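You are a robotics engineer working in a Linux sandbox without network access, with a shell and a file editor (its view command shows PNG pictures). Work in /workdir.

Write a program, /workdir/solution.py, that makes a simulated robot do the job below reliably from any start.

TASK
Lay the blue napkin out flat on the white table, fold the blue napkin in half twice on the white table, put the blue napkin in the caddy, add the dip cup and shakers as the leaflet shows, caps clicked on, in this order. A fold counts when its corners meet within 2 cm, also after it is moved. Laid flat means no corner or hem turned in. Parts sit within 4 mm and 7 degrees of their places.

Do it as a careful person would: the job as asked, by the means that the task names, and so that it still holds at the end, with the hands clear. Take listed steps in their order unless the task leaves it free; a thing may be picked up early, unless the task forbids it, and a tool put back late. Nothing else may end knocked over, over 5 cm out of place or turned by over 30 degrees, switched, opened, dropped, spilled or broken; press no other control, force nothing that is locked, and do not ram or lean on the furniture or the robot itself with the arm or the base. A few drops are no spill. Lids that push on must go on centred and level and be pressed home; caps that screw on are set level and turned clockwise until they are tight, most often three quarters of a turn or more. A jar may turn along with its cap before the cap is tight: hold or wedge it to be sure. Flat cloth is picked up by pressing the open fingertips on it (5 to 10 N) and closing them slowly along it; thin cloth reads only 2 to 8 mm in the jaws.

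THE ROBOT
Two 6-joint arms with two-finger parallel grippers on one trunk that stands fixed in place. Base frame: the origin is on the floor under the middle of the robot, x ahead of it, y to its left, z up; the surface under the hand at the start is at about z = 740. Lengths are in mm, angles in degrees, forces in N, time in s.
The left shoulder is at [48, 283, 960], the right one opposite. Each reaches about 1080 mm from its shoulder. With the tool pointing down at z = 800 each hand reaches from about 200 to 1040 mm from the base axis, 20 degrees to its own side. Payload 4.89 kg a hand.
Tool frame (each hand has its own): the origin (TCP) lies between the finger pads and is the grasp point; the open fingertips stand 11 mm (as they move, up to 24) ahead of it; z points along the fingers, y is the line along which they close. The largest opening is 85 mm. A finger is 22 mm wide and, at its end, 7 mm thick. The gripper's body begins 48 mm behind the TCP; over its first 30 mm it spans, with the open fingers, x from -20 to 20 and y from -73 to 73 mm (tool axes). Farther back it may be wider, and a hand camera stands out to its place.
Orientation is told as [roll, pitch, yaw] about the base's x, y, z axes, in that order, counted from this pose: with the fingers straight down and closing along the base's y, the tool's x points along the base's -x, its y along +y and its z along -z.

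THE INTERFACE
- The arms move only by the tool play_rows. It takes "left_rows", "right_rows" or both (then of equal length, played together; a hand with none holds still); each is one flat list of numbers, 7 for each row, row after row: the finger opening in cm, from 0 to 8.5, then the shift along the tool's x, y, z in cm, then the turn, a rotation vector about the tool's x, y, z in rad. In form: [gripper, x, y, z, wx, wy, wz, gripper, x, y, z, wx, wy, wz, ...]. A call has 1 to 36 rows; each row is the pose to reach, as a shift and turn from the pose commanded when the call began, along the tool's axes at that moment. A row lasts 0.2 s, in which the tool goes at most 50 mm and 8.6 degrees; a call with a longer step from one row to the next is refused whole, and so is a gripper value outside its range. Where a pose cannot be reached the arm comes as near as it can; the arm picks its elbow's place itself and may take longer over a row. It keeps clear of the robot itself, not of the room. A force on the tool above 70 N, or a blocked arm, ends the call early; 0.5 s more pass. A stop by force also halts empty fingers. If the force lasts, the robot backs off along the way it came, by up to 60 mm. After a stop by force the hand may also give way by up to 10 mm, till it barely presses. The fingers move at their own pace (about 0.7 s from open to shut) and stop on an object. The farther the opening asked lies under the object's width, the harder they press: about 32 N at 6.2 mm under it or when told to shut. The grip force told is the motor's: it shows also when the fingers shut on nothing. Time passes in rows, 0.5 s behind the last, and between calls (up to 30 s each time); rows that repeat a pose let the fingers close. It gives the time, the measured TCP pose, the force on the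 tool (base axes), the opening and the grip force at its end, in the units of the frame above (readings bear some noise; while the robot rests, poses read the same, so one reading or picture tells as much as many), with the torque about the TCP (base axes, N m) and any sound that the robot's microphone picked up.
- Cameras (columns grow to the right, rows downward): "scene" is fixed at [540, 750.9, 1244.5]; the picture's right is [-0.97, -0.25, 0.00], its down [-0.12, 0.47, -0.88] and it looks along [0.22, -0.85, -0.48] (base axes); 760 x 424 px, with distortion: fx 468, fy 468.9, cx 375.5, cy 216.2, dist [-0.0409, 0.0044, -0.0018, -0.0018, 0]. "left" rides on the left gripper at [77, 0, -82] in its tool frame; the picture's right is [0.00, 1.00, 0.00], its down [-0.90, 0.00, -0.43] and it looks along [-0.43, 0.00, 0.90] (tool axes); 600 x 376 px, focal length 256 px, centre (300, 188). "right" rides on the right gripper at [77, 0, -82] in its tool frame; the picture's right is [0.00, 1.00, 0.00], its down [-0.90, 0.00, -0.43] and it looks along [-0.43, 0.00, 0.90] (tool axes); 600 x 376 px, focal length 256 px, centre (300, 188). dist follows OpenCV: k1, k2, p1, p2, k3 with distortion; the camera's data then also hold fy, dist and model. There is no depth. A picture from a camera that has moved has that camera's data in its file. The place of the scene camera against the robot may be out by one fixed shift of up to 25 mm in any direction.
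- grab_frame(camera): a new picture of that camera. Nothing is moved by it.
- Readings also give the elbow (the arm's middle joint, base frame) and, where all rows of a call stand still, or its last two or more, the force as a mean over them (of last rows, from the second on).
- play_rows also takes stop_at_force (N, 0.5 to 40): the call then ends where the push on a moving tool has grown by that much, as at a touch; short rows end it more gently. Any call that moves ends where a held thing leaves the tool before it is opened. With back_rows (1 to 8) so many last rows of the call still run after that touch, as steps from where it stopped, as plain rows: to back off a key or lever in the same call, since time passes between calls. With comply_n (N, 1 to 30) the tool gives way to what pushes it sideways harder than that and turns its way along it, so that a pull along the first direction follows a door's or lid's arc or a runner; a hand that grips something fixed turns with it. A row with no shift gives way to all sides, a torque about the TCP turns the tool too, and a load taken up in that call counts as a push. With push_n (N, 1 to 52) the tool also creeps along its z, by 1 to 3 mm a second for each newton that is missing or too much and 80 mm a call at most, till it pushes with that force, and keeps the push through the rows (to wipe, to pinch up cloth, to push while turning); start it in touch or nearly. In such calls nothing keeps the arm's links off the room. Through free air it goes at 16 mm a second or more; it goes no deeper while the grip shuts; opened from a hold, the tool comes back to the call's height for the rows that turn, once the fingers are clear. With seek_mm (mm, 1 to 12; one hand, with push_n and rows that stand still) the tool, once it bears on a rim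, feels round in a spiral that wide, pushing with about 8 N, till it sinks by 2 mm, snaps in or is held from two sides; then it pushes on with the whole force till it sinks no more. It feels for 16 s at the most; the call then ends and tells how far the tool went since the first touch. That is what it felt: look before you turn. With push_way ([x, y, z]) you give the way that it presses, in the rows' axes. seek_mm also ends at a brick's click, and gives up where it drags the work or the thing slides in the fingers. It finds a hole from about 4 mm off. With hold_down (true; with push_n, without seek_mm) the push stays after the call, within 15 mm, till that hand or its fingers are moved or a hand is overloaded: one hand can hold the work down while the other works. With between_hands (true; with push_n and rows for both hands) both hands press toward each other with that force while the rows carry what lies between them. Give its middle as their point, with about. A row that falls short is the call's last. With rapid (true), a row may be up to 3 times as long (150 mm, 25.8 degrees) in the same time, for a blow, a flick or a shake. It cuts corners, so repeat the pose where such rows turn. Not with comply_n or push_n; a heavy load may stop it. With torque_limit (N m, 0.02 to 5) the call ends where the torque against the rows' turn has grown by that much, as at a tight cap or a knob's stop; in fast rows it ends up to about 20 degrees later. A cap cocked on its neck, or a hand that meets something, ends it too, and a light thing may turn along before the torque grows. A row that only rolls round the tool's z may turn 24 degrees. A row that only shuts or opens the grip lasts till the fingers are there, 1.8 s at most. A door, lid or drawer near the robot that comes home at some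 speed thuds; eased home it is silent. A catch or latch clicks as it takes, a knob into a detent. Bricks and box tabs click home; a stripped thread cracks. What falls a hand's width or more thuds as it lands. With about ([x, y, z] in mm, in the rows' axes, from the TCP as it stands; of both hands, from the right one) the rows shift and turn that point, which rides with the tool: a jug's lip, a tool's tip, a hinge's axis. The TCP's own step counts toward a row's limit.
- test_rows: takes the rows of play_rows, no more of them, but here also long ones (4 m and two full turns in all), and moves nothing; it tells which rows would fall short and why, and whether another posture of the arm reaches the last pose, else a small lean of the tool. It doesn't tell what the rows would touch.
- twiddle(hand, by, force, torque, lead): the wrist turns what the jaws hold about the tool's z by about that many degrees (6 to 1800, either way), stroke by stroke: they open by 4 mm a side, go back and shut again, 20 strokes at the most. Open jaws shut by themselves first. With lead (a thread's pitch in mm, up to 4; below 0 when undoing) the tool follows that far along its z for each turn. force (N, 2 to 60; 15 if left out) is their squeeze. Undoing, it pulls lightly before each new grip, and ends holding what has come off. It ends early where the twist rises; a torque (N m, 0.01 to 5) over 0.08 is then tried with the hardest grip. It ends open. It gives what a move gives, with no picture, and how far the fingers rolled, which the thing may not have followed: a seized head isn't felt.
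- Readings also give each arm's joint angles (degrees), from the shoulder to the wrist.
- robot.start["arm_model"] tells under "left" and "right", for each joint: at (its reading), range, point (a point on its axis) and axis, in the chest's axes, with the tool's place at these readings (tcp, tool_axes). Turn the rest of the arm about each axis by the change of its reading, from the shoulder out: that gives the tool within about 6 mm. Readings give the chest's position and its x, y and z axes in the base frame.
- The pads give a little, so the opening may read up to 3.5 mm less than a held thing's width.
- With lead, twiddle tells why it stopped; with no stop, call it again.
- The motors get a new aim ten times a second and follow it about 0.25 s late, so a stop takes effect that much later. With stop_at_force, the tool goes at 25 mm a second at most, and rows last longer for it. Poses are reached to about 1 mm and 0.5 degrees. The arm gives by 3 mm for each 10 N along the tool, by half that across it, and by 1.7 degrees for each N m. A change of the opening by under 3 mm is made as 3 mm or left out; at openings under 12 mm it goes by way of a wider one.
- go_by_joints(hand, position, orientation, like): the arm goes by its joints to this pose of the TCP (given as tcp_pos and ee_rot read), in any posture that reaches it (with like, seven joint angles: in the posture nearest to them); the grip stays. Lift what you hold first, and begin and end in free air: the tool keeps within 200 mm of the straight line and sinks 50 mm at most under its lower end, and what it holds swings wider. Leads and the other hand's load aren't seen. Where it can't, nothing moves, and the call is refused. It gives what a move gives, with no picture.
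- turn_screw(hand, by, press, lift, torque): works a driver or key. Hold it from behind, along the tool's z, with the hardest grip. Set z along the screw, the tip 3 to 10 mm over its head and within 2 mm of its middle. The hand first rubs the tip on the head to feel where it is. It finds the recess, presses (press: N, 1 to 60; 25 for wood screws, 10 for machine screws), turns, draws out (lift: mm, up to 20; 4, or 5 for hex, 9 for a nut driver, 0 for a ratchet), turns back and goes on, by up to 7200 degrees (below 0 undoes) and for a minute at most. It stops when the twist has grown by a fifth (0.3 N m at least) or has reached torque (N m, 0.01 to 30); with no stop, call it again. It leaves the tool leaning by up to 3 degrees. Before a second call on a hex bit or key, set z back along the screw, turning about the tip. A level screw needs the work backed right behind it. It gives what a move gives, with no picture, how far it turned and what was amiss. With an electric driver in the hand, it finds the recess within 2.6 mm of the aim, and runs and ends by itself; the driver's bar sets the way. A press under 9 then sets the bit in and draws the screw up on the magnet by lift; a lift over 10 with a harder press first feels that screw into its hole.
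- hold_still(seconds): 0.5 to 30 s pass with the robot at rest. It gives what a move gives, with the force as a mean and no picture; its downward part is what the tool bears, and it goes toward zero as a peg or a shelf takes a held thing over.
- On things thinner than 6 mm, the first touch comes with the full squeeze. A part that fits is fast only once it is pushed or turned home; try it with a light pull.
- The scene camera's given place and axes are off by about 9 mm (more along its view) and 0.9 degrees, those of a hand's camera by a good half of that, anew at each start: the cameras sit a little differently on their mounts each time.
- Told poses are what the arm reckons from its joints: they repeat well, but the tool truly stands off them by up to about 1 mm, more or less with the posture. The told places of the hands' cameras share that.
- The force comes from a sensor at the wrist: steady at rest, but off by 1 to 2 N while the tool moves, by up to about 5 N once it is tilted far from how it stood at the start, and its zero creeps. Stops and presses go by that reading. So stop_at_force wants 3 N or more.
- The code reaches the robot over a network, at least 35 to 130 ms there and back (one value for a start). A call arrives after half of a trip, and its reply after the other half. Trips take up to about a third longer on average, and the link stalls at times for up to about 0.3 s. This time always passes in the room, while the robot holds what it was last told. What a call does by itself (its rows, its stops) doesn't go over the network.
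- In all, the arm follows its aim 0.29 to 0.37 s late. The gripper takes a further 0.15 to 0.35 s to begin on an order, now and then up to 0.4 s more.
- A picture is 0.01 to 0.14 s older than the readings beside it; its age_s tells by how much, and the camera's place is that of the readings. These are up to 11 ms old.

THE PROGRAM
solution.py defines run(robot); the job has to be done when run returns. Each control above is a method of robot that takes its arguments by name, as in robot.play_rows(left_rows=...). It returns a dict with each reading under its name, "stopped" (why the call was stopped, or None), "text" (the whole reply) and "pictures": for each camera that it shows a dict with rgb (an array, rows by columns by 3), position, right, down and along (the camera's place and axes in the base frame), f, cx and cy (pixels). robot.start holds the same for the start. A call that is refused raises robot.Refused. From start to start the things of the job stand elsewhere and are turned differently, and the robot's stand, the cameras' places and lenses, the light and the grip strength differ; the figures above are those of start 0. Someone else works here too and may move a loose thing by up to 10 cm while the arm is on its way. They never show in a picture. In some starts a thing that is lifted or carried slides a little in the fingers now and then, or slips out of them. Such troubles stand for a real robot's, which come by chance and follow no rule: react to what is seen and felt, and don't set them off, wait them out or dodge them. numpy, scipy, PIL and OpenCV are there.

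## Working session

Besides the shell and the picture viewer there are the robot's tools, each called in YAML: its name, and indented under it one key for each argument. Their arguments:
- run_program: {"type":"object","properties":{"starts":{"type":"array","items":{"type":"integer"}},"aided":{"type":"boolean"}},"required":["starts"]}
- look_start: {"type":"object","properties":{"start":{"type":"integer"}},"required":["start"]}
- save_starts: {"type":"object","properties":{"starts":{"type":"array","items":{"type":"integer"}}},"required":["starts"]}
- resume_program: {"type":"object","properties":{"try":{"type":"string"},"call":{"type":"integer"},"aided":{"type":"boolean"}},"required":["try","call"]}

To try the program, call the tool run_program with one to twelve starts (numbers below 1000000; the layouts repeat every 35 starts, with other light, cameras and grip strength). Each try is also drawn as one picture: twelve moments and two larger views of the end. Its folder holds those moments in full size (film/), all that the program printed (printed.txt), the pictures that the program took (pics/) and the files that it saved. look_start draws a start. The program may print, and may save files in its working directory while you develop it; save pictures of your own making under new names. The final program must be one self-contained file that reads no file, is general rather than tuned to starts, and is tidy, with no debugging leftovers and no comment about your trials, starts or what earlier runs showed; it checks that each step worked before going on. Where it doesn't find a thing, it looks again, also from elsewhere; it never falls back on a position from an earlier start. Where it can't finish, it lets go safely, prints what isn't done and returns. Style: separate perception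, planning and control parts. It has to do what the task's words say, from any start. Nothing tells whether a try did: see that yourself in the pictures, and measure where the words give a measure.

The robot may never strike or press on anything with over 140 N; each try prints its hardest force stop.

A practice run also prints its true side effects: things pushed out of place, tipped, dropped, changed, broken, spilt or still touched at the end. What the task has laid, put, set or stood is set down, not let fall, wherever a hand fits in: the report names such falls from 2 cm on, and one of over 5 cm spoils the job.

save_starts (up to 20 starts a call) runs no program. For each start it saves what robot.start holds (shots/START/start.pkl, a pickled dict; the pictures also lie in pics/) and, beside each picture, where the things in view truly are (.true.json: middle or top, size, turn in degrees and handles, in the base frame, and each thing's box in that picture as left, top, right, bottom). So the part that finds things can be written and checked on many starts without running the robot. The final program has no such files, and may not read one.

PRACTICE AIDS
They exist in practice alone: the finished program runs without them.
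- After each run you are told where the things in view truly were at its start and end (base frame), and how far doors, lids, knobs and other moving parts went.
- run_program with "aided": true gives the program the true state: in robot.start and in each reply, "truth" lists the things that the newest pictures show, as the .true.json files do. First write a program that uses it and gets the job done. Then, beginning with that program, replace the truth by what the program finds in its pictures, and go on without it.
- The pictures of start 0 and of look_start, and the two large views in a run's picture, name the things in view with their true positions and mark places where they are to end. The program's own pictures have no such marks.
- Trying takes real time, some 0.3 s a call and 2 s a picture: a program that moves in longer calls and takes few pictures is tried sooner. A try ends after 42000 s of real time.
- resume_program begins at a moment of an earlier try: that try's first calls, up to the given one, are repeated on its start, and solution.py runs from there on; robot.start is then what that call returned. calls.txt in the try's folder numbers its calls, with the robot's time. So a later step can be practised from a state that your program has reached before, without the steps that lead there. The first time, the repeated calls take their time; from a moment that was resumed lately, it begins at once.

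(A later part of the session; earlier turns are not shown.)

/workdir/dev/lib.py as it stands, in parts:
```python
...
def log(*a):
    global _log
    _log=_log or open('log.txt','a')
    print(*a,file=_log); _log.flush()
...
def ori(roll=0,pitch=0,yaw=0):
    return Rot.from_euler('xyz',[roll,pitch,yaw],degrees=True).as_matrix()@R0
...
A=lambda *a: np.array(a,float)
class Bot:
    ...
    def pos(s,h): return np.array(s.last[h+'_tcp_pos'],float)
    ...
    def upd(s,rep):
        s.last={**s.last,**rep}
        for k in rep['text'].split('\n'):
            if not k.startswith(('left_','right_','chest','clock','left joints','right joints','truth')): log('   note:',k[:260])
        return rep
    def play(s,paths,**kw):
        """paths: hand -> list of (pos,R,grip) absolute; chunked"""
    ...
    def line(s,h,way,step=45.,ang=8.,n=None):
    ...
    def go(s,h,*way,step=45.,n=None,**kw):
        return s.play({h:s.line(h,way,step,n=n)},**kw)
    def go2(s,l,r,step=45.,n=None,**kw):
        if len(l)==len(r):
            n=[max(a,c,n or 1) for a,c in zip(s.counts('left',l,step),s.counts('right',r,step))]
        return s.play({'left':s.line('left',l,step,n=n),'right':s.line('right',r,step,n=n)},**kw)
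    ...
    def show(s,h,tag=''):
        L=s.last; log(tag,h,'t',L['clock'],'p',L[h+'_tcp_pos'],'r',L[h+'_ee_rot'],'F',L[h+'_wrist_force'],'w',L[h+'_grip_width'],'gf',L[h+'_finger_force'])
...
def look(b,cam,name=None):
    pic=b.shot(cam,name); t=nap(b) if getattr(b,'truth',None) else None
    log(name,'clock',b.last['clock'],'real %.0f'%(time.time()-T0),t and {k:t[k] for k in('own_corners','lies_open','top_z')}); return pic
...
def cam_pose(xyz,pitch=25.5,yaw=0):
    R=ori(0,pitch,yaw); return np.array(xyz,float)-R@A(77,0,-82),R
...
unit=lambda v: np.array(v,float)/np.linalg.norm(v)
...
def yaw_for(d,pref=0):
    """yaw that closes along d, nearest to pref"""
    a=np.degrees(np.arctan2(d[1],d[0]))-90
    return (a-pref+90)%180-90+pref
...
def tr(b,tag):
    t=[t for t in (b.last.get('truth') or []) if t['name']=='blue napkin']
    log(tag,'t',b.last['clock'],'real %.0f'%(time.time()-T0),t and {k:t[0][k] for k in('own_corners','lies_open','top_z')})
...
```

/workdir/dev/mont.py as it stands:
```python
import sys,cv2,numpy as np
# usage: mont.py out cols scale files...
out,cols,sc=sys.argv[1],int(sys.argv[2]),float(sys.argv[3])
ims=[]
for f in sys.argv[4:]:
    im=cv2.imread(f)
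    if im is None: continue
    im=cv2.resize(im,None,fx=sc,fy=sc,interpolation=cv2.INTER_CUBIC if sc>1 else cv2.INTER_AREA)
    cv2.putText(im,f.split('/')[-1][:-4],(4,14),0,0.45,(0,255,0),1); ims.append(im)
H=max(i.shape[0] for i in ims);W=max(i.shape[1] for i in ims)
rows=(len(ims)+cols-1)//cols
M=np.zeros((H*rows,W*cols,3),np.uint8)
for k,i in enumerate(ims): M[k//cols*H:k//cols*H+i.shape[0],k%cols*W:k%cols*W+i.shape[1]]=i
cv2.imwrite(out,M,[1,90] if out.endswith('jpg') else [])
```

resume_program:
  try: "010_start18"
  call: 37
  aided: true

```text
start 18: the program ran to its end; ended at 113 s after 15 calls; force stops 0; side effects: none; picture: runs/011_start18/film.png
truly, at the start (base frame, mm): blue napkin middle [830.0, 210.0, 758.0], its own corners [[736.0, 257.0, 741.0], [730.0, 156.0, 755.0], [926.0, 158.0, 741.0], [888.0, 310.0, 741.0]], 26% lying open; white table top [820.0, -55.0, 740.0], turned 0.0 degrees; caddy top [657.0, -365.0, 745.0], turned -90.0 degrees; salt shaker middle [596.0, 304.0, 775.0], turned -73.0 degrees; pepper shaker middle [801.0, 415.0, 775.0], turned -66.0 degrees; dip cup middle [635.0, 212.0, 762.0], turned 173.0 degrees; shaker cap middle [754.0, 309.0, 748.0], turned 83.0 degrees; shaker cap middle [677.0, 330.0, 748.0], turned 11.0 degrees; caddy middle [689.0, -365.0, 754.0], turned -90.0 degrees; caddy leaflet middle [1001.0, -205.0, 873.0], turned -84.0 degrees
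truly, at the end (base frame, mm): blue napkin middle [785.0, -14.0, 742.0], its own corners [[863.0, -184.0, 742.0], [855.0, 139.0, 758.0], [863.0, 146.0, 751.0], [852.0, -179.0, 742.0]], 49% lying open; white table top [820.0, -55.0, 740.0], turned 0.0 degrees; caddy top [657.0, -365.0, 745.0], turned -90.0 degrees; salt shaker middle [596.0, 304.0, 775.0], turned -73.0 degrees; pepper shaker middle [801.0, 415.0, 775.0], turned -66.0 degrees; dip cup middle [610.0, 415.0, 762.0], turned 173.0 degrees; shaker cap middle [754.0, 309.0, 748.0], turned 83.0 degrees; shaker cap middle [677.0, 330.0, 748.0], turned 11.0 degrees; caddy leaflet middle [1001.0, -205.0, 873.0], turned -84.0 degrees; caddy middle [689.0, -365.0, 754.0], turned -90.0 degrees
```

```bash
cd /workdir; R=runs/011_start18; cut -c1-240 $R/log.txt; python3 dev/mont.py dev/a.jpg 3 1 $R/a_l.png $R/b_l.png $R/c_l.png $R/a_r.png $R/b_r.png $R/c_r.png $R/d_l.png $R/d_r.png $R/d_s.png
```

```text
start t 89.2 real 376 {'own_corners': [[530.0, -171.0, 745.0], [550.0, 157.0, 741.0], [864.0, 143.0, 754.0], [850.0, -181.0, 759.0]], 'lies_open': 0.98, 'top_z': 759.0}
pinched in 8.7 left t 102.6 p [561.5, 141.4, 764.9] r [0.2, -0.2, -93.6] F [0.8, -0.5, 7.0] w 2.9 gf 6.8
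pinched in 8.7 right t 102.6 p [542.3, -157.7, 765.4] r [-0.1, -0.1, 86.5] F [-0.8, -0.1, 6.2] w 7.6 gf 17.1
pinched t 102.6 real 418 {'own_corners': [[545.0, -160.0, 758.0], [562.0, 154.0, 746.0], [849.0, 148.0, 754.0], [840.0, -175.0, 759.0]], 'lies_open': 0.94, 'top_z': 760.0}
a_l clock 102.6 real 419 {'own_corners': [[545.0, -160.0, 758.0], [562.0, 154.0, 746.0], [849.0, 148.0, 754.0], [840.0, -175.0, 759.0]], 'lies_open': 0.94, 'top_z': 760.0}
a_r clock 102.6 real 421 {'own_corners': [[545.0, -160.0, 758.0], [562.0, 154.0, 746.0], [849.0, 148.0, 754.0], [840.0, -175.0, 759.0]], 'lies_open': 0.94, 'top_z': 760.0}
over t 107.0 real 440 {'own_corners': [[833.0, -183.0, 767.0], [850.0, 138.0, 749.0], [859.0, 144.0, 752.0], [847.0, -177.0, 750.0]], 'lies_open': 0.47, 'top_z': 767.0}
 left t 107.0 p [850.1, 125.5, 767.4] r [-0.2, 0.1, -93.6] F [0.3, 0.1, 0.1] w 2.5 gf 5.3
 right t 107.0 p [834.0, -175.9, 772.6] r [-0.2, -0.2, 86.5] F [-1.8, -0.6, 8.1] w 1.4 gf 28.7
b_l clock 107.0 real 441 {'own_corners': [[833.0, -183.0, 766.0], [850.0, 138.0, 749.0], [859.0, 144.0, 752.0], [847.0, -177.0, 750.0]], 'lies_open': 0.47, 'top_z': 766.0}
b_r clock 107.0 real 442 {'own_corners': [[833.0, -183.0, 767.0], [850.0, 138.0, 749.0], [859.0, 144.0, 752.0], [847.0, -177.0, 750.0]], 'lies_open': 0.47, 'top_z': 767.0}
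b_s clock 107.0 real 443 {'own_corners': [[833.0, -183.0, 767.0], [850.0, 138.0, 749.0], [858.0, 145.0, 752.0], [847.0, -177.0, 750.0]], 'lies_open': 0.47, 'top_z': 767.0}
open t 110.2 real 456 {'own_corners': [[858.0, -182.0, 758.0], [855.0, 139.0, 758.0], [863.0, 146.0, 751.0], [851.0, -179.0, 745.0]], 'lies_open': 0.49, 'top_z': 761.0}
c_l clock 110.2 real 457 {'own_corners': [[858.0, -182.0, 758.0], [855.0, 139.0, 758.0], [863.0, 146.0, 751.0], [851.0, -179.0, 745.0]], 'lies_open': 0.49, 'top_z': 761.0}
c_r clock 110.2 real 458 {'own_corners': [[858.0, -182.0, 758.0], [855.0, 139.0, 758.0], [863.0, 146.0, 751.0], [851.0, -179.0, 745.0]], 'lies_open': 0.49, 'top_z': 761.0}
up t 112.3 real 461 {'own_corners': [[863.0, -184.0, 742.0], [855.0, 139.0, 758.0], [863.0, 146.0, 751.0], [852.0, -179.0, 742.0]], 'lies_open': 0.49, 'top_z': 761.0}
d_l clock 112.3 real 462 {'own_corners': [[863.0, -184.0, 742.0], [855.0, 139.0, 758.0], [863.0, 146.0, 751.0], [852.0, -179.0, 742.0]], 'lies_open': 0.49, 'top_z': 761.0}
d_r clock 112.3 real 462 {'own_corners': [[863.0, -184.0, 742.0], [855.0, 139.0, 758.0], [863.0, 146.0, 751.0], [852.0, -179.0, 742.0]], 'lies_open': 0.49, 'top_z': 761.0}
d_s clock 112.3 real 463 {'own_corners': [[863.0, -184.0, 742.0], [855.0, 139.0, 758.0], [863.0, 146.0, 751.0], [852.0, -179.0, 742.0]], 'lies_open': 0.49, 'top_z': 761.0}
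```

View /workdir/dev/a.jpg

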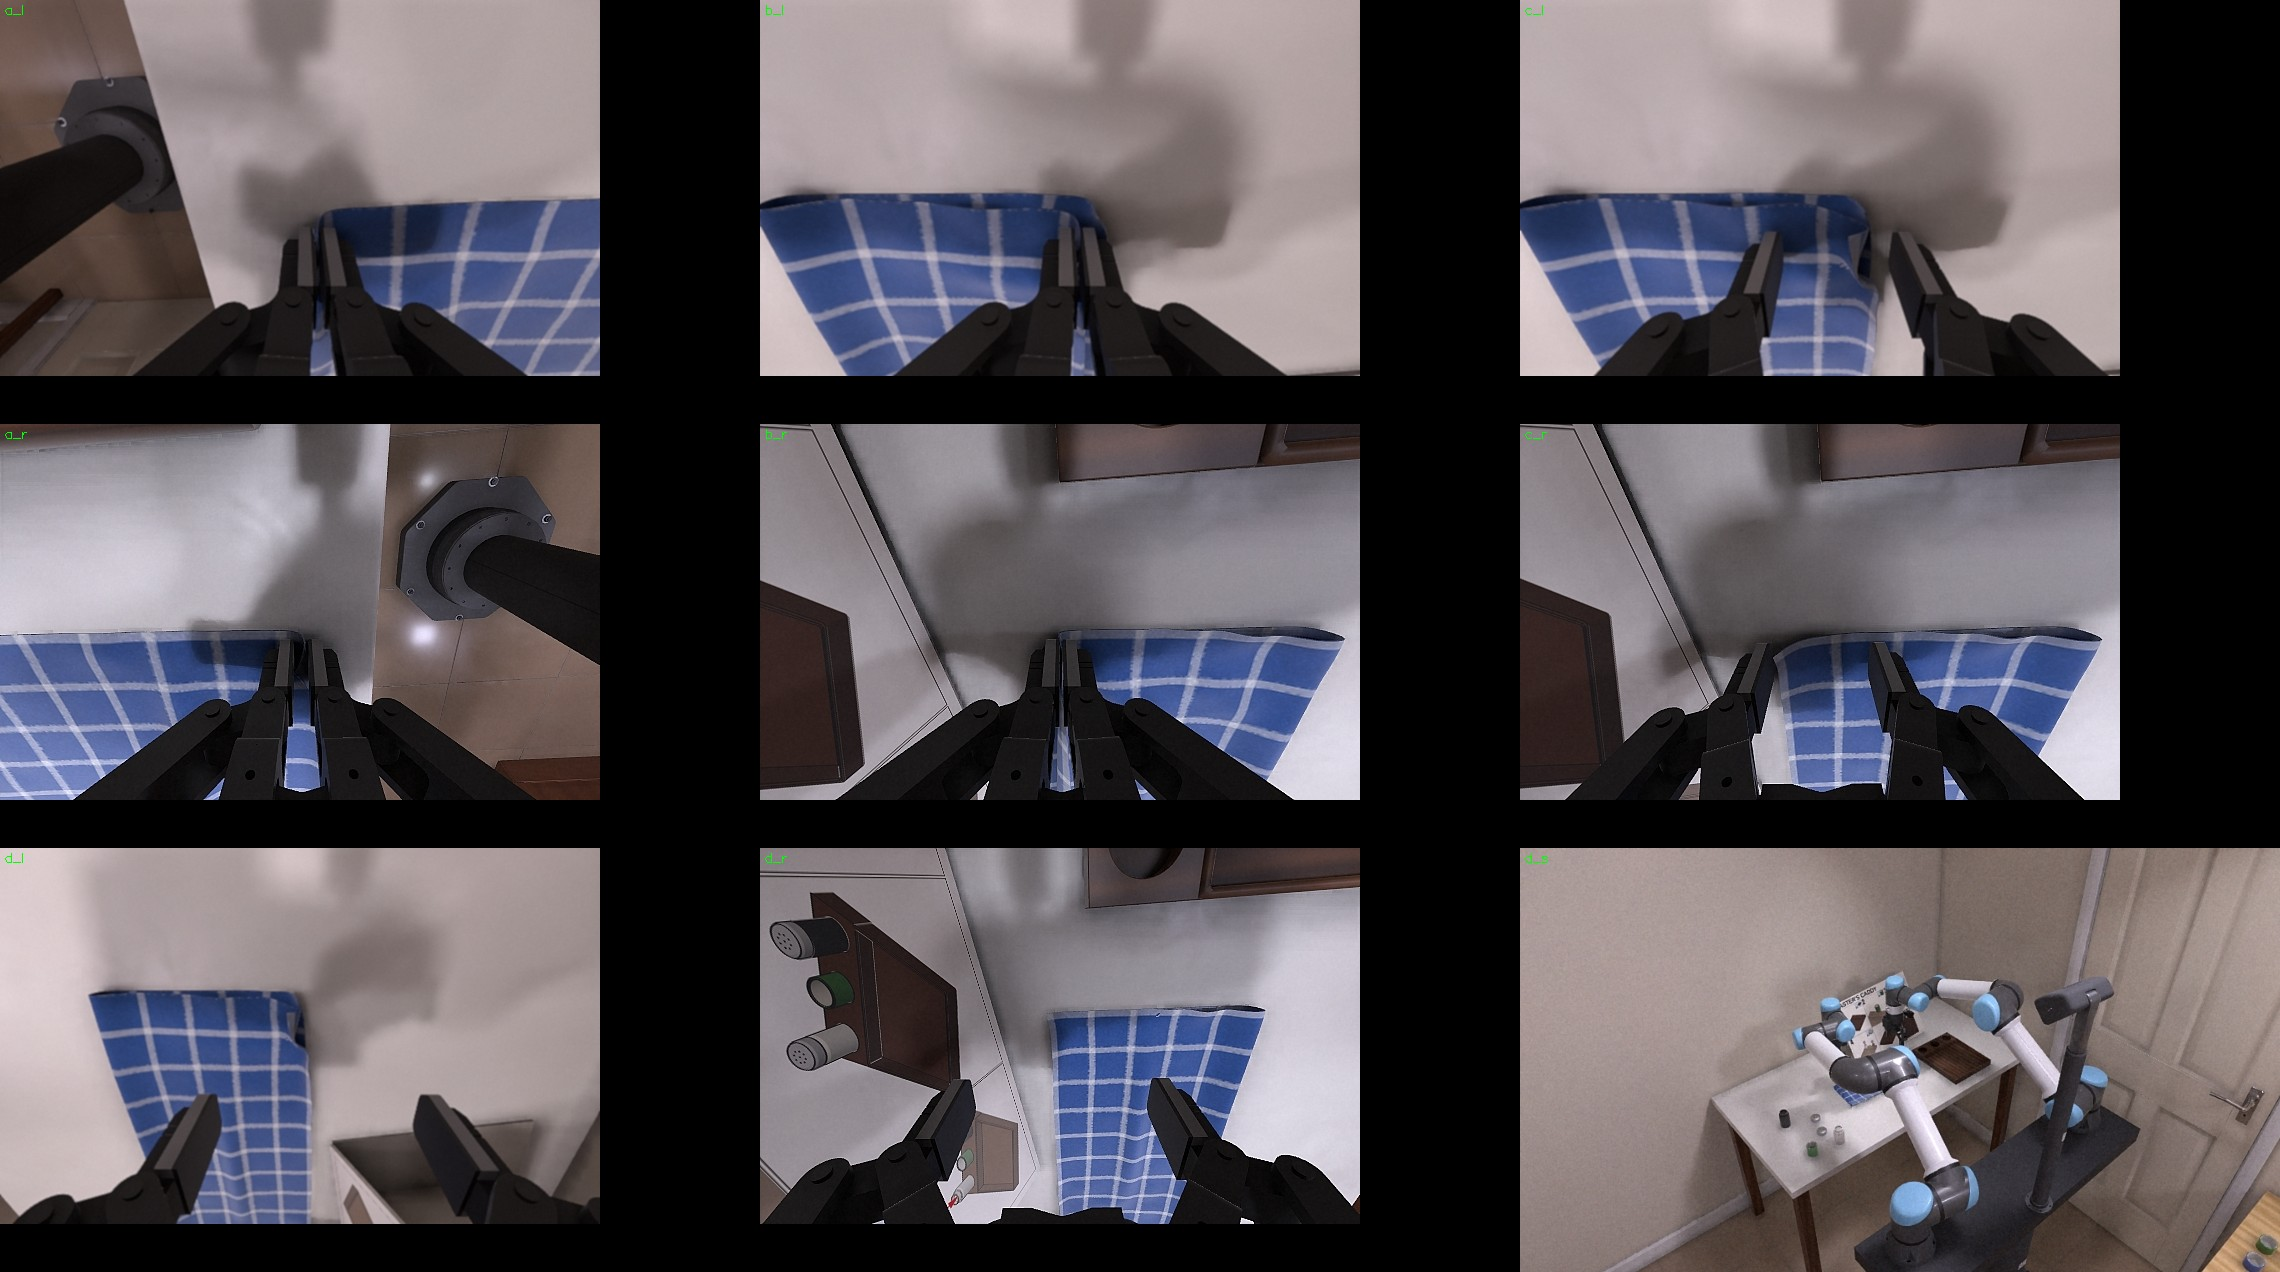

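```bash
cd /workdir; cat >> dev/lib.py <<'EOF'
def pinch(b,T,w=36,F=7,z0=772,above=60,nclose=3,nwait=4):
    b.play({h:b.line(h,[((*xy,z0+above),R,w),((*xy,z0+10),R),((*xy,z0),R)]) for h,(xy,R) in T.items()})
    rows=[]
    for i,g in enumerate([w]*nwait+[w*(1-i/nclose) for i in range(1,nclose+1)]+[0,0]): rows+=[g/10,0.002*(i%2),0,0,0,0,0]
    t0=b.last['clock']
    b.upd(b.r.play_rows(**{h+'_rows':rows for h in T},push_n=F))
    for h in T: b.grip[h]=0; b.show(h,'pinched in %.1f'%(b.last['clock']-t0))
def KK(b): return np.array([t for t in b.last['truth'] if t['name']=='blue napkin'][0]['own_corners'])
EOF
cat > dev/f2.py <<'EOF'
@safe
def run(robot):
    b=Bot(robot); b.truth=robot.start['truth']; tr(b,'start')
    K=KK(b)[:,:2]; i=np.argsort(K[:,0])
    nl,nr=sorted(K[i[:2]],key=lambda p:-p[1]); fl,fr=sorted(K[i[2:]],key=lambda p:-p[1])
    u=unit(nl-nr); n=A(u[1],-u[0])
    Rl,Rr=ori(0,0,yaw_for(n,-90)),ori(0,0,yaw_for(n,90))
    pl,pr=nl+163*n-14*u,nr+163*n+14*u
    pinch(b,{'left':(pl,Rl),'right':(pr,Rr)},w=40,nclose=8); tr(b,'pinched')
    look(b,'left','a_l'); look(b,'right','a_r')
    def arc(p,R):
        return [((*(p+n*s),z),R) for s,z in [(0,800),(0,950),(-110,950),(-60,900),(40,810),(90,785),(120,772)]]
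    b.go2(arc(pl,Rl)[:3],arc(pr,Rr)[:3],step=30); tr(b,'hang'); look(b,'scene','b_s')
    b.go2(arc(pl,Rl)[3:],arc(pr,Rr)[3:],step=30); tr(b,'laid'); b.show('left'); b.show('right')
    pl,pr=b.pos('left'),b.pos('right')
    b.go2([(None,None,40)]*2+[(pl+A(0,0,80),)],[(None,None,40)]*2+[(pr+A(0,0,80),)]); tr(b,'up')
    look(b,'left','c_l'); look(b,'right','c_r')
    K=KK(b)[:,:2]; c=K.mean(0)+n*80
    b.go2([((600,300,950),ori(),85)],[cam_pose((c[0]-40,c[1],1000),15)+(85,)]); look(b,'right','d_r')
    R=ori(0,0,yaw_for(u,0))
    pinch(b,{'right':(c,R)},w=44,nclose=8); tr(b,'pinched'); look(b,'right','e_r')
    b.go('right',*[((*(c+u*s),z),R) for s,z in [(0,800),(0,950),(110,950)]],step=30); tr(b,'hang'); look(b,'scene','f_s')
    b.go('right',*[((*(c+u*s),z),R) for s,z in [(60,900),(-40,810),(-90,785),(-120,774)]],step=30); tr(b,'laid'); look(b,'right','g_r')
    p=b.pos('right')
    b.go('right',(None,None,40),(None,None,40),(p+A(0,0,80),),cam_pose((c[0]-40,c[1]-40,950),15)+(85,)); look(b,'right','h_r')
EOF
cat dev/lib.py dev/f2.py > solution.py
```

```text
(no output)
```

resume_program:
  try: "010_start18"
  call: 37
  aided: true

```text
start 18: the program ran to its end; ended at 134 s after 21 calls; force stops 0; side effects: none; picture: runs/012_start18/film.png
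truly, at the start (base frame, mm): blue napkin middle [830.0, 210.0, 758.0], its own corners [[736.0, 257.0, 741.0], [730.0, 156.0, 755.0], [926.0, 158.0, 741.0], [888.0, 310.0, 741.0]], 26% lying open; white table top [820.0, -55.0, 740.0], turned 0.0 degrees; caddy top [657.0, -365.0, 745.0], turned -90.0 degrees; salt shaker middle [596.0, 304.0, 775.0], turned -73.0 degrees; pepper shaker middle [801.0, 415.0, 775.0], turned -66.0 degrees; dip cup middle [635.0, 212.0, 762.0], turned 173.0 degrees; shaker cap middle [754.0, 309.0, 748.0], turned 83.0 degrees; shaker cap middle [677.0, 330.0, 748.0], turned 11.0 degrees; caddy middle [689.0, -365.0, 754.0], turned -90.0 degrees; caddy leaflet middle [1001.0, -205.0, 873.0], turned -84.0 degrees
truly, at the end (base frame, mm): blue napkin middle [759.0, -29.0, 749.0], its own corners [[643.0, 2.0, 741.0], [666.0, 3.0, 752.0], [795.0, 121.0, 741.0], [825.0, -44.0, 741.0]], 31% lying open; white table top [820.0, -55.0, 740.0], turned 0.0 degrees; salt shaker middle [596.0, 304.0, 775.0], turned -73.0 degrees; pepper shaker middle [801.0, 415.0, 775.0], turned -66.0 degrees; dip cup middle [610.0, 415.0, 762.0], turned 173.0 degrees; shaker cap middle [754.0, 309.0, 748.0], turned 83.0 degrees; shaker cap middle [677.0, 330.0, 748.0], turned 11.0 degrees; caddy leaflet middle [1001.0, -205.0, 873.0], turned -84.0 degrees; caddy middle [689.0, -365.0, 754.0], turned -90.0 degrees
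```

```bash
cd /workdir; R=$(ls -d runs/*|tail -1); cut -c1-240 $R/log.txt|grep -v '^[a-z]_'; python3 dev/mont.py dev/a.jpg 3 0.85 $R/{a_l,a_r,c_l,c_r,d_r,e_r,f_s,g_r,h_r}.png
```

```text
start t 89.2 real 2 {'own_corners': [[530.0, -171.0, 745.0], [550.0, 157.0, 741.0], [864.0, 143.0, 754.0], [850.0, -181.0, 759.0]], 'lies_open': 0.98, 'top_z': 759.0}
pinched in 10.9 left t 104.8 p [711.9, 132.2, 765.0] r [0.4, -0.1, -93.6] F [0.8, -1.0, 6.1] w 3.6 gf 3.7
pinched in 10.9 right t 104.8 p [693.5, -167.2, 765.3] r [0.0, -0.2, 86.6] F [-1.1, 0.4, 8.5] w 2.5 gf 4.6
pinched t 104.8 real 63 {'own_corners': [[547.0, -174.0, 744.0], [566.0, 158.0, 741.0], [851.0, 146.0, 754.0], [835.0, -181.0, 759.0]], 'lies_open': 0.89, 'top_z': 759.0}
hang t 108.0 real 80 {'own_corners': [[561.0, -172.0, 769.0], [595.0, 157.0, 771.0], [609.0, 161.0, 777.0], [591.0, -164.0, 777.0]], 'lies_open': 0.1, 'top_z': 936.0}
laid t 111.3 real 100 {'own_corners': [[658.0, -178.0, 744.0], [683.0, 154.0, 741.0], [687.0, 159.0, 741.0], [663.0, -174.0, 741.0]], 'lies_open': 0.49, 'top_z': 762.0}
 left t 111.3 p [831.8, 126.9, 772.7] r [0.0, 0.3, -93.1] F [-0.1, 0.0, 0.3] w 2.2 gf 28.7
 right t 111.3 p [813.6, -175.3, 772.1] r [0.3, 0.2, 86.6] F [-1.2, 0.7, 1.2] w 2.5 gf 5.7
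up t 113.7 real 108 {'own_corners': [[658.0, -178.0, 744.0], [683.0, 154.0, 741.0], [687.0, 158.0, 741.0], [663.0, -174.0, 741.0]], 'lies_open': 0.5, 'top_z': 753.0}
pinched in 5.5 right t 124.5 p [753.1, -14.9, 765.5] r [-0.4, 0.0, -3.8] F [-0.3, -1.5, 6.5] w 1.4 gf 28.7
pinched t 124.5 real 138 {'own_corners': [[664.0, -162.0, 751.0], [683.0, 139.0, 741.0], [689.0, 154.0, 741.0], [665.0, -169.0, 741.0]], 'lies_open': 0.46, 'top_z': 765.0}
hang t 127.6 real 152 {'own_corners': [[688.0, 92.0, 765.0], [689.0, 100.0, 767.0], [778.0, 136.0, 741.0], [821.0, -30.0, 741.0]], 'lies_open': 0.19, 'top_z': 936.0}
laid t 130.9 real 168 {'own_corners': [[643.0, 2.0, 741.0], [666.0, 3.0, 752.0], [795.0, 121.0, 741.0], [825.0, -44.0, 741.0]], 'lies_open': 0.31, 'top_z': 772.0}
```

View /workdir/dev/a.jpg

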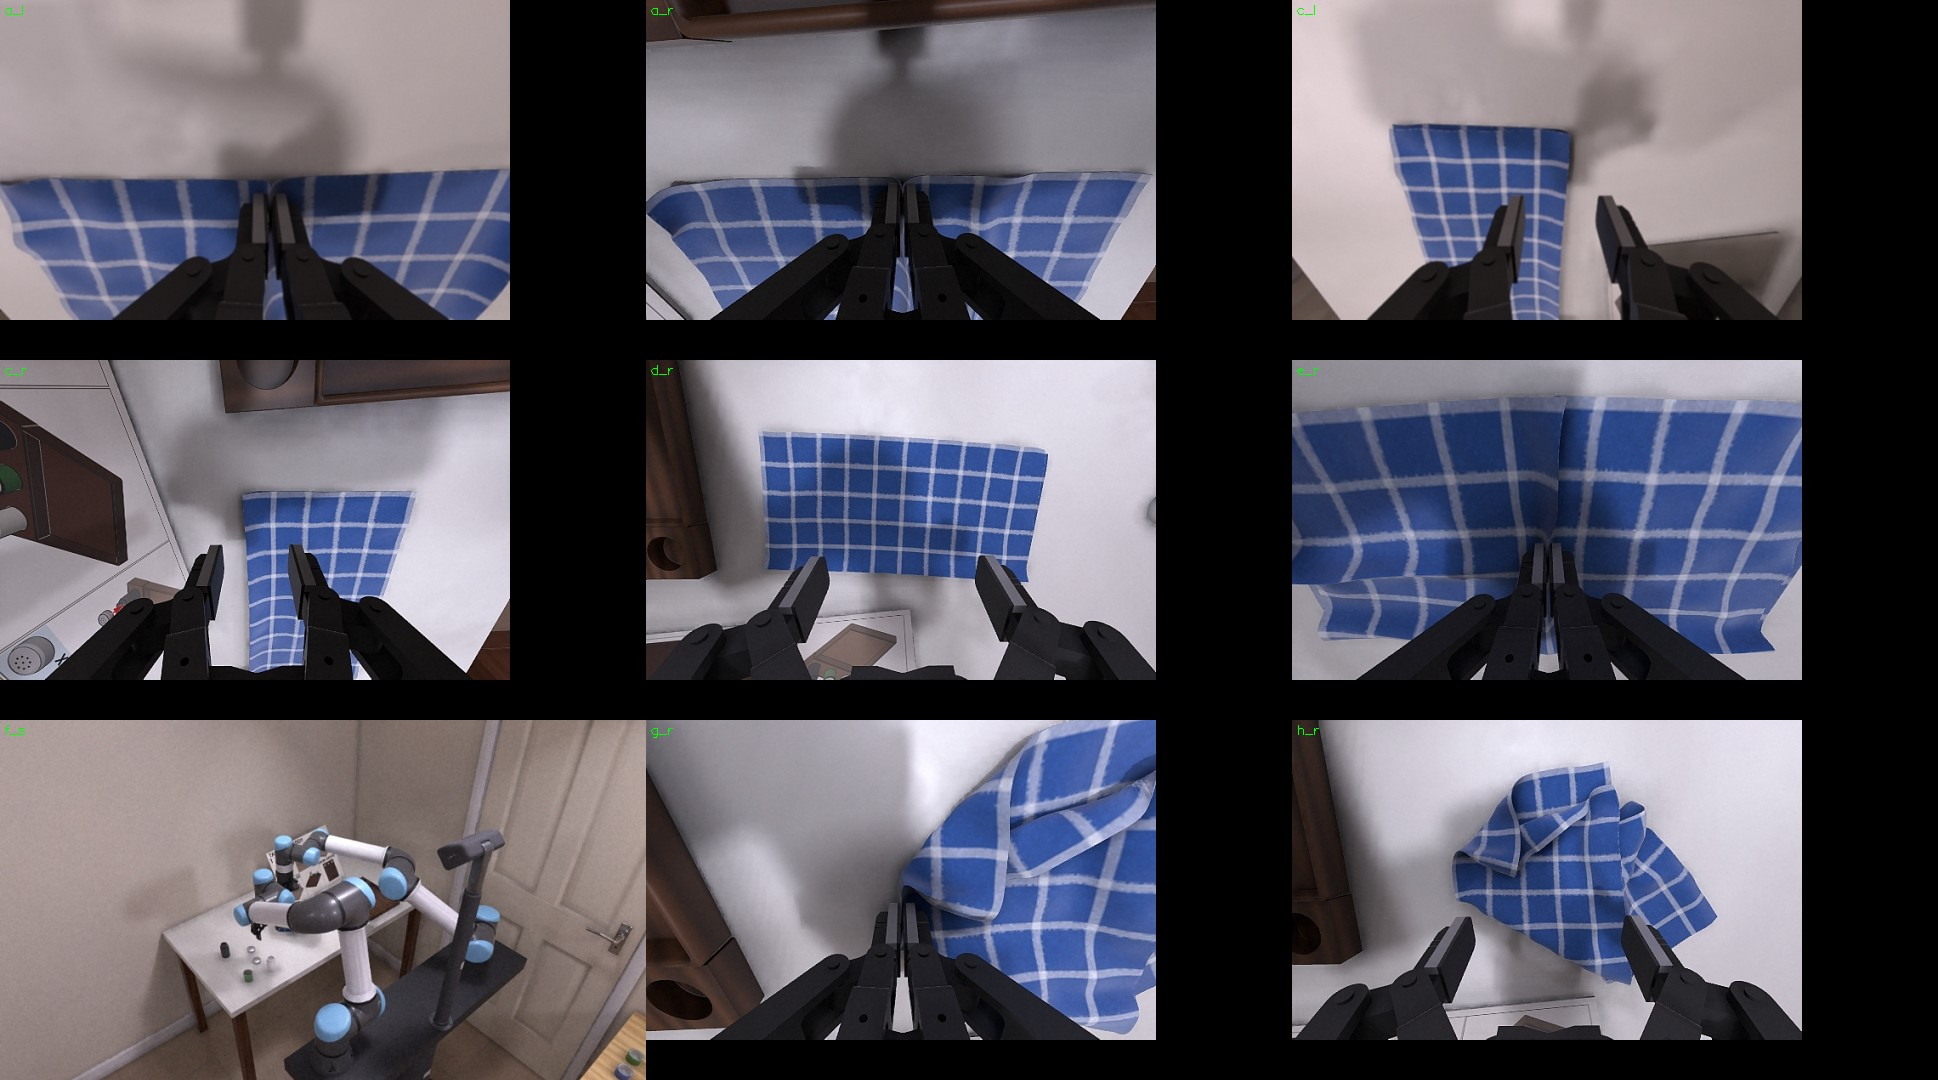

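```bash
cd /workdir; tail -22 runs/012_start18/calls.txt; cat >> dev/lib.py <<'EOF'
def epinch(b,T,w=40,deep=32,F=7,z0=772,above=60,nclose=6,nwait=4,share=1.):
    """T: hand -> (edge point, inward normal, R); inner finger stays at `deep` inside the edge"""
    b.play({h:b.line(h,[((*(e+n*(deep-w/2)),z0+above),R,w),((*(e+n*(deep-w/2)),z0+10),R),((*(e+n*(deep-w/2)),z0),R)]) for h,(e,n,R) in T.items()})
    a={}
    for h,(e,n,R) in T.items():
        rows=[]
        for i,g in enumerate([w]*nwait+[w*(1-i/nclose) for i in range(1,nclose+1)]+[0,0]):
            d=R.T@A(*n,0)*(w-max(g,4))/2*share/10
            rows+=[g/10,d[0]+0.002*(i%2),d[1],d[2],0,0,0]
        a[h+'_rows']=[float(x) for x in rows]
    t0=b.last['clock']
    b.upd(b.r.play_rows(**a,push_n=F))
    for h in T: b.grip[h]=0; b.show(h,'pinched in %.1f'%(b.last['clock']-t0))
EOF
cat > dev/f3.py <<'EOF'
@safe
def run(robot):
    b=Bot(robot); b.truth=robot.start['truth']; tr(b,'start')
    K=KK(b)[:,:2]; kr=(K[0]+K[3])/2; kl=(K[1]+K[2])/2
    u=unit(kl-kr); n=A(u[1],-u[0])
    R=ori(0,0,yaw_for(u,0))
    e=kr+n*83
    epinch(b,{'right':(e,u,R)}); tr(b,'pinched'); look(b,'right','e_r')
    p=b.pos('right')[:2]; q=kl+n*83-u*28
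    way=[((*(p+(q-p)*s),z),R) for s,z in [(0.03,790),(0.15,850),(0.35,895),(0.5,905),(0.65,890),(0.85,835),(0.97,790),(1,775)]]
    b.go('right',*way[:4],step=30); tr(b,'top'); look(b,'right','f_r'); look(b,'left','f_l')
    b.go('right',*way[4:],step=30); tr(b,'laid'); look(b,'right','g_r')
    p=b.pos('right')
    b.go('right',(None,None,60),(None,None,60),(p+A(0,0,80),),cam_pose((700,60,950),15)+(85,)); look(b,'right','h_r'); tr(b,'end')
EOF
cat dev/lib.py dev/f3.py > solution.py
```

```text
37 89.2 s play_rows
38 93.9 s play_rows
39 104.8 s play_rows
40 104.9 s grab_frame
41 105.0 s grab_frame
42 108.0 s play_rows
43 108.2 s grab_frame
44 111.3 s play_rows
45 113.7 s play_rows
46 113.8 s grab_frame
47 113.9 s grab_frame
48 117.1 s play_rows
49 117.2 s grab_frame
50 119.0 s play_rows
51 124.5 s play_rows
52 124.7 s grab_frame
53 127.6 s play_rows
54 127.8 s grab_frame
55 130.9 s play_rows
56 131.0 s grab_frame
57 134.2 s play_rows
58 134.3 s grab_frame
```

resume_program:
  try: "012_start18"
  call: 48
  aided: true

```text
start 18: the program ran to its end; ended at 133 s after 10 calls; force stops 0; side effects: none; picture: runs/013_start18/film.png
truly, at the start (base frame, mm): blue napkin middle [830.0, 210.0, 758.0], its own corners [[736.0, 257.0, 741.0], [730.0, 156.0, 755.0], [926.0, 158.0, 741.0], [888.0, 310.0, 741.0]], 26% lying open; white table top [820.0, -55.0, 740.0], turned 0.0 degrees; caddy top [657.0, -365.0, 745.0], turned -90.0 degrees; salt shaker middle [596.0, 304.0, 775.0], turned -73.0 degrees; pepper shaker middle [801.0, 415.0, 775.0], turned -66.0 degrees; dip cup middle [635.0, 212.0, 762.0], turned 173.0 degrees; shaker cap middle [754.0, 309.0, 748.0], turned 83.0 degrees; shaker cap middle [677.0, 330.0, 748.0], turned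 11.0 degrees; caddy middle [689.0, -365.0, 754.0], turned -90.0 degrees; caddy leaflet middle [1001.0, -205.0, 873.0], turned -84.0 degrees
truly, at the end (base frame, mm): blue napkin middle [748.0, 48.0, 746.0], its own corners [[694.0, 163.0, 741.0], [681.0, 148.0, 741.0], [686.0, 153.0, 741.0], [677.0, -35.0, 741.0]], 30% lying open; white table top [820.0, -55.0, 740.0], turned 0.0 degrees; salt shaker middle [596.0, 304.0, 775.0], turned -73.0 degrees; pepper shaker middle [801.0, 415.0, 775.0], turned -66.0 degrees; dip cup middle [610.0, 415.0, 762.0], turned 173.0 degrees; shaker cap middle [754.0, 309.0, 748.0], turned 83.0 degrees; shaker cap middle [677.0, 330.0, 748.0], turned 11.0 degrees; caddy leaflet middle [1001.0, -205.0, 873.0], turned -84.0 degrees; caddy middle [689.0, -365.0, 754.0], turned -90.0 degrees
```

```bash
cd /workdir; R=$(ls -d runs/*|tail -1); cut -c1-240 $R/log.txt|grep -v '^[a-z]_'; python3 dev/mont.py dev/a.jpg 3 0.85 $R/{e_r,f_r,f_l,g_r,h_r}.png
```

```text
start t 117.1 real 164 {'own_corners': [[658.0, -178.0, 744.0], [683.0, 154.0, 741.0], [687.0, 158.0, 741.0], [663.0, -174.0, 741.0]], 'lies_open': 0.5, 'top_z': 753.0}
pinched in 3.1 right t 122.4 p [745.0, -153.1, 765.4] r [-0.1, -0.2, -4.5] F [-0.1, -1.8, 6.0] w 2.2 gf 28.9
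pinched t 122.4 real 188 {'own_corners': [[687.0, -182.0, 741.0], [681.0, 148.0, 741.0], [686.0, 153.0, 741.0], [665.0, -175.0, 741.0]], 'lies_open': 0.49, 'top_z': 757.0}
top t 125.1 real 213 {'own_corners': [[738.0, -56.0, 863.0], [681.0, 148.0, 741.0], [686.0, 153.0, 741.0], [666.0, -65.0, 750.0]], 'lies_open': 0.36, 'top_z': 892.0}
laid t 128.6 real 245 {'own_corners': [[735.0, 73.0, 751.0], [681.0, 148.0, 741.0], [686.0, 153.0, 741.0], [675.0, -37.0, 742.0]], 'lies_open': 0.3, 'top_z': 779.0}
end t 133.0 real 266 {'own_corners': [[694.0, 163.0, 741.0], [681.0, 148.0, 741.0], [686.0, 153.0, 741.0], [677.0, -35.0, 741.0]], 'lies_open': 0.3, 'top_z': 773.0}
```

View /workdir/dev/a.jpg

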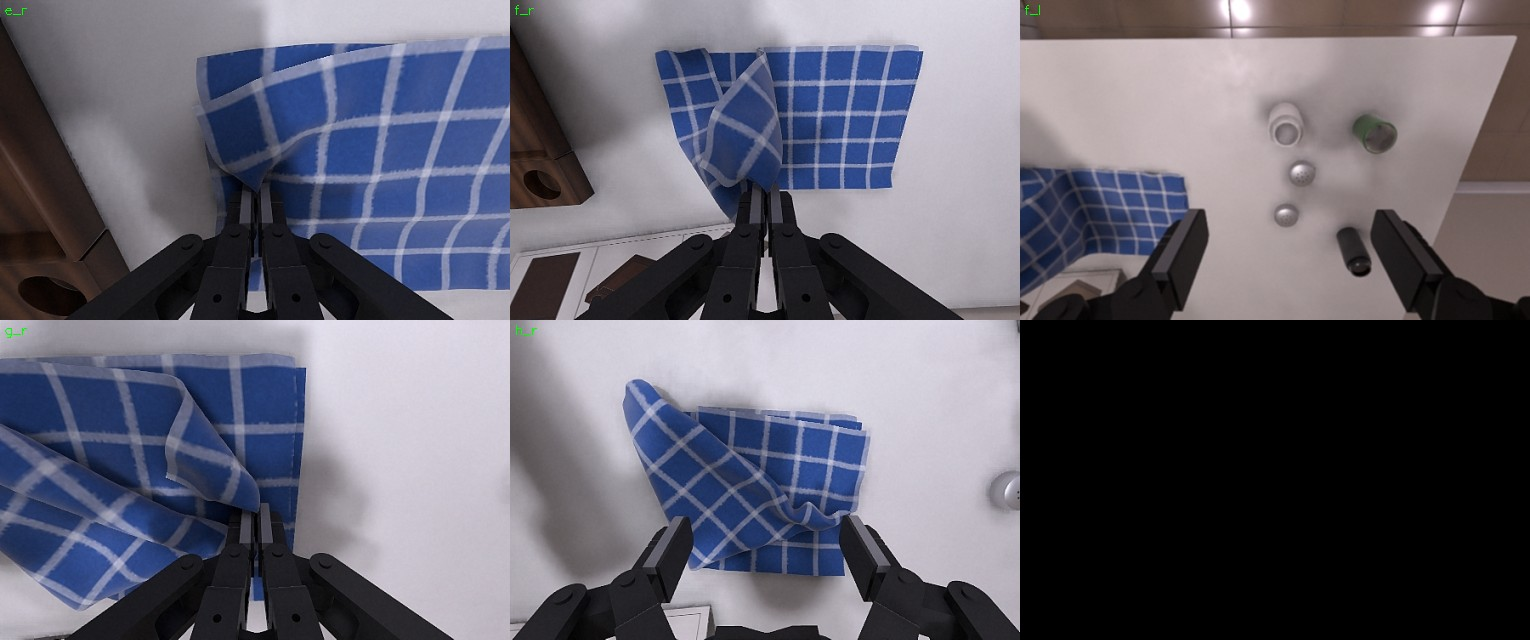

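```bash
cd /workdir; cat > dev/f4.py <<'EOF'
@safe
def run(robot):
    b=Bot(robot); b.truth=robot.start['truth']; tr(b,'start')
    K=KK(b)[:,:2]; kr=(K[0]+K[3])/2; kl=(K[1]+K[2])/2
    u=unit(kl-kr); n=A(u[1],-u[0])
    dg=unit(u+n)
    R=ori(0,0,yaw_for(u-n,45))
    pinch(b,{'right':(kr+dg*20,R)},w=76,nclose=10,z0=768,F=6); tr(b,'pinched'); look(b,'right','a_r')
    p=b.pos('right'); b.go('right',(p+A(0,0,45),)); tr(b,'lifted'); b.show('right'); look(b,'right','b_r')
    b.go('right',(p+A(0,0,4),),(None,None,60),(None,None,60),(p+A(0,0,100),)); tr(b,'released'); look(b,'right','c_r')
    b.go('right',((600,-350,950),ori()))
    R=ori(0,0,yaw_for(u,0)); R=Rot.from_rotvec(A(*n,0)*np.radians(-4)).as_matrix()@R; log(R[:,2],-u)
    epinch(b,{'left':(kl+n*16,-u,R)},F=10,w=40,deep=32); tr(b,'pinched'); look(b,'left','a_l')
    p=b.pos('left'); b.go('left',(p+A(0,0,45),)); tr(b,'lifted'); b.show('left'); look(b,'left','b_l')
    b.go('left',(p+A(0,0,4),),(None,None,60),(None,None,60),(p+A(0,0,100),)); tr(b,'released'); look(b,'left','c_l')
EOF
cat dev/lib.py dev/f4.py > solution.py
```

```text
(no output)
```

resume_program:
  try: "012_start18"
  call: 48
  aided: true

```text
start 18: the program ran to its end; ended at 141 s after 15 calls; force stops 0; side effects: none; picture: runs/014_start18/film.png
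truly, at the start (base frame, mm): blue napkin middle [830.0, 210.0, 758.0], its own corners [[736.0, 257.0, 741.0], [730.0, 156.0, 755.0], [926.0, 158.0, 741.0], [888.0, 310.0, 741.0]], 26% lying open; white table top [820.0, -55.0, 740.0], turned 0.0 degrees; caddy top [657.0, -365.0, 745.0], turned -90.0 degrees; salt shaker middle [596.0, 304.0, 775.0], turned -73.0 degrees; pepper shaker middle [801.0, 415.0, 775.0], turned -66.0 degrees; dip cup middle [635.0, 212.0, 762.0], turned 173.0 degrees; shaker cap middle [754.0, 309.0, 748.0], turned 83.0 degrees; shaker cap middle [677.0, 330.0, 748.0], turned 11.0 degrees; caddy middle [689.0, -365.0, 754.0], turned -90.0 degrees; caddy leaflet middle [1001.0, -205.0, 873.0], turned -84.0 degrees
truly, at the end (base frame, mm): blue napkin middle [744.0, -31.0, 744.0], its own corners [[652.0, -187.0, 763.0], [664.0, 126.0, 741.0], [672.0, 135.0, 741.0], [672.0, -165.0, 741.0]], 46% lying open; white table top [820.0, -55.0, 740.0], turned 0.0 degrees; caddy top [657.0, -365.0, 745.0], turned -90.0 degrees; salt shaker middle [596.0, 304.0, 775.0], turned -73.0 degrees; pepper shaker middle [801.0, 415.0, 775.0], turned -66.0 degrees; dip cup middle [610.0, 415.0, 762.0], turned 173.0 degrees; shaker cap middle [754.0, 309.0, 748.0], turned 83.0 degrees; shaker cap middle [677.0, 330.0, 748.0], turned 11.0 degrees; caddy middle [689.0, -365.0, 754.0], turned -90.0 degrees; caddy leaflet middle [1001.0, -205.0, 873.0], turned -84.0 degrees
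```

```bash
cd /workdir; R=$(ls -d runs/*|tail -1); cut -c1-240 $R/log.txt|grep -v '^[a-z]_'; python3 dev/mont.py dev/a.jpg 3 0.85 $R/{a_r,b_r,c_r,a_l,b_l,c_l}.png
```

```text
start t 117.1 real 3 {'own_corners': [[658.0, -178.0, 744.0], [683.0, 154.0, 741.0], [687.0, 158.0, 741.0], [663.0, -174.0, 741.0]], 'lies_open': 0.5, 'top_z': 753.0}
pinched in 5.5 right t 125.2 p [675.3, -162.7, 765.0] r [-0.1, 0.0, 40.8] F [-0.2, 0.8, 4.5] w 2.5 gf 28.9
pinched t 125.2 real 34 {'own_corners': [[657.0, -180.0, 764.0], [666.0, 132.0, 741.0], [675.0, 142.0, 741.0], [678.0, -161.0, 740.0]], 'lies_open': 0.45, 'top_z': 772.0}
lifted t 126.3 real 43 {'own_corners': [[657.0, -180.0, 806.0], [663.0, 123.0, 741.0], [672.0, 134.0, 741.0], [678.0, -162.0, 783.0]], 'lies_open': 0.44, 'top_z': 813.0}
 right t 126.3 p [675.3, -163.2, 808.0] r [-0.1, 0.3, 40.8] F [-0.4, -0.1, 0.4] w 2.5 gf 29.7
released t 129.4 real 55 {'own_corners': [[652.0, -185.0, 765.0], [663.0, 124.0, 741.0], [672.0, 134.0, 741.0], [676.0, -163.0, 741.0]], 'lies_open': 0.46, 'top_z': 775.0}
[-0.00513373 -0.06956731 -0.99756405] [-0.07359506 -0.99728821]
pinched in 3.1 left t 136.9 p [700.5, 125.1, 765.0] r [-3.8, -0.5, -3.9] F [0.1, 3.2, 10.3] w 0.0 gf 13.3
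pinched t 136.9 real 82 {'own_corners': [[652.0, -187.0, 763.0], [665.0, 125.0, 741.0], [674.0, 130.0, 741.0], [672.0, -165.0, 741.0]], 'lies_open': 0.46, 'top_z': 772.0}
   note: stopped in row 1 (left hand): the held thing left the tool; the commanded pose is now the measured one
lifted t 138.1 real 86 {'own_corners': [[652.0, -187.0, 763.0], [664.0, 126.0, 741.0], [672.0, 135.0, 741.0], [672.0, -165.0, 741.0]], 'lies_open': 0.46, 'top_z': 772.0}
 left t 138.1 p [699.2, 125.1, 805.7] r [-3.8, -0.4, -3.9] F [-0.1, 0.0, 0.1] w 0.0 gf 13.6
released t 141.0 real 93 {'own_corners': [[652.0, -187.0, 763.0], [664.0, 126.0, 741.0], [672.0, 135.0, 741.0], [672.0, -165.0, 741.0]], 'lies_open': 0.46, 'top_z': 772.0}
```

View /workdir/dev/a.jpg

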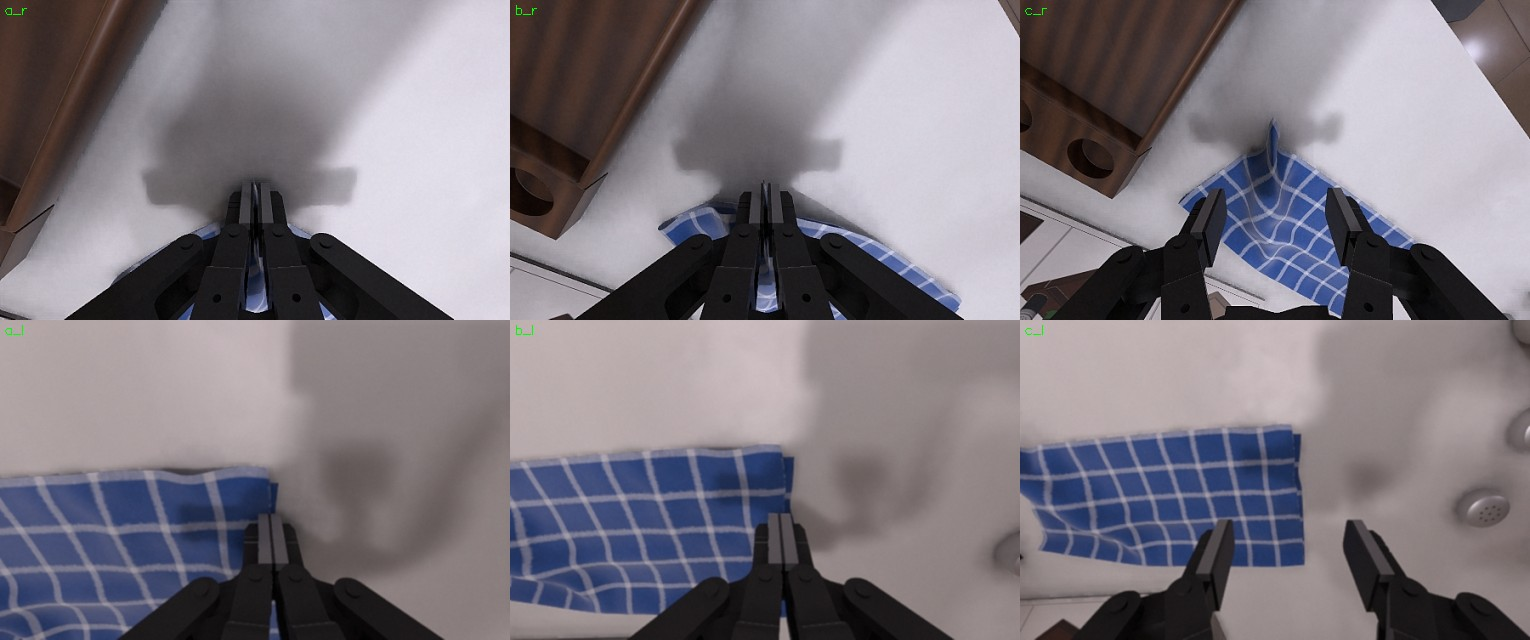

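```bash
cd /workdir; cat > dev/f5.py <<'EOF'
def frame(b):
    K=KK(b)[:,:2]; kr=K[3]; kl=K[2]
    u=unit(kl-kr); n=A(u[1],-u[0]); return kr,kl,u,n
def trial(b,h,tag):
    tr(b,tag+' pinched')
    p=b.pos(h); b.go(h,(p+A(0,0,40),)); tr(b,'lifted'); b.show(h); look(b,h,tag+'_1')
    b.go(h,(p+A(0,0,4),),(None,None,60),(None,None,60),(p+A(0,0,100),)); tr(b,'released'); look(b,h,tag+'_2')
@safe
def run(robot):
    b=Bot(robot); b.truth=robot.start['truth']; tr(b,'start')
    kr,kl,u,n=frame(b)
    R=ori(0,0,yaw_for(u,0)); R=Rot.from_rotvec(A(*n,0)*np.radians(4)).as_matrix()@R; log(R[:,2],u)
    epinch(b,{'right':(kr+n*18,u,R)},F=10,w=44,deep=32); trial(b,'right','a')
    b.go('right',((600,-350,950),ori()))
    kr,kl,u,n=frame(b)
    R=ori(0,0,yaw_for(u,0))
    pinch(b,{'left':((kl+kr)/2+n*10,R)},F=20,w=44,nclose=12); trial(b,'left','b')
    kr,kl,u,n=frame(b)
    epinch(b,{'left':(kl+n*18,-u,R)},F=20,w=44,deep=32,share=0); trial(b,'left','c')
EOF
cat dev/lib.py dev/f5.py > solution.py
```

```text
(no output)
```

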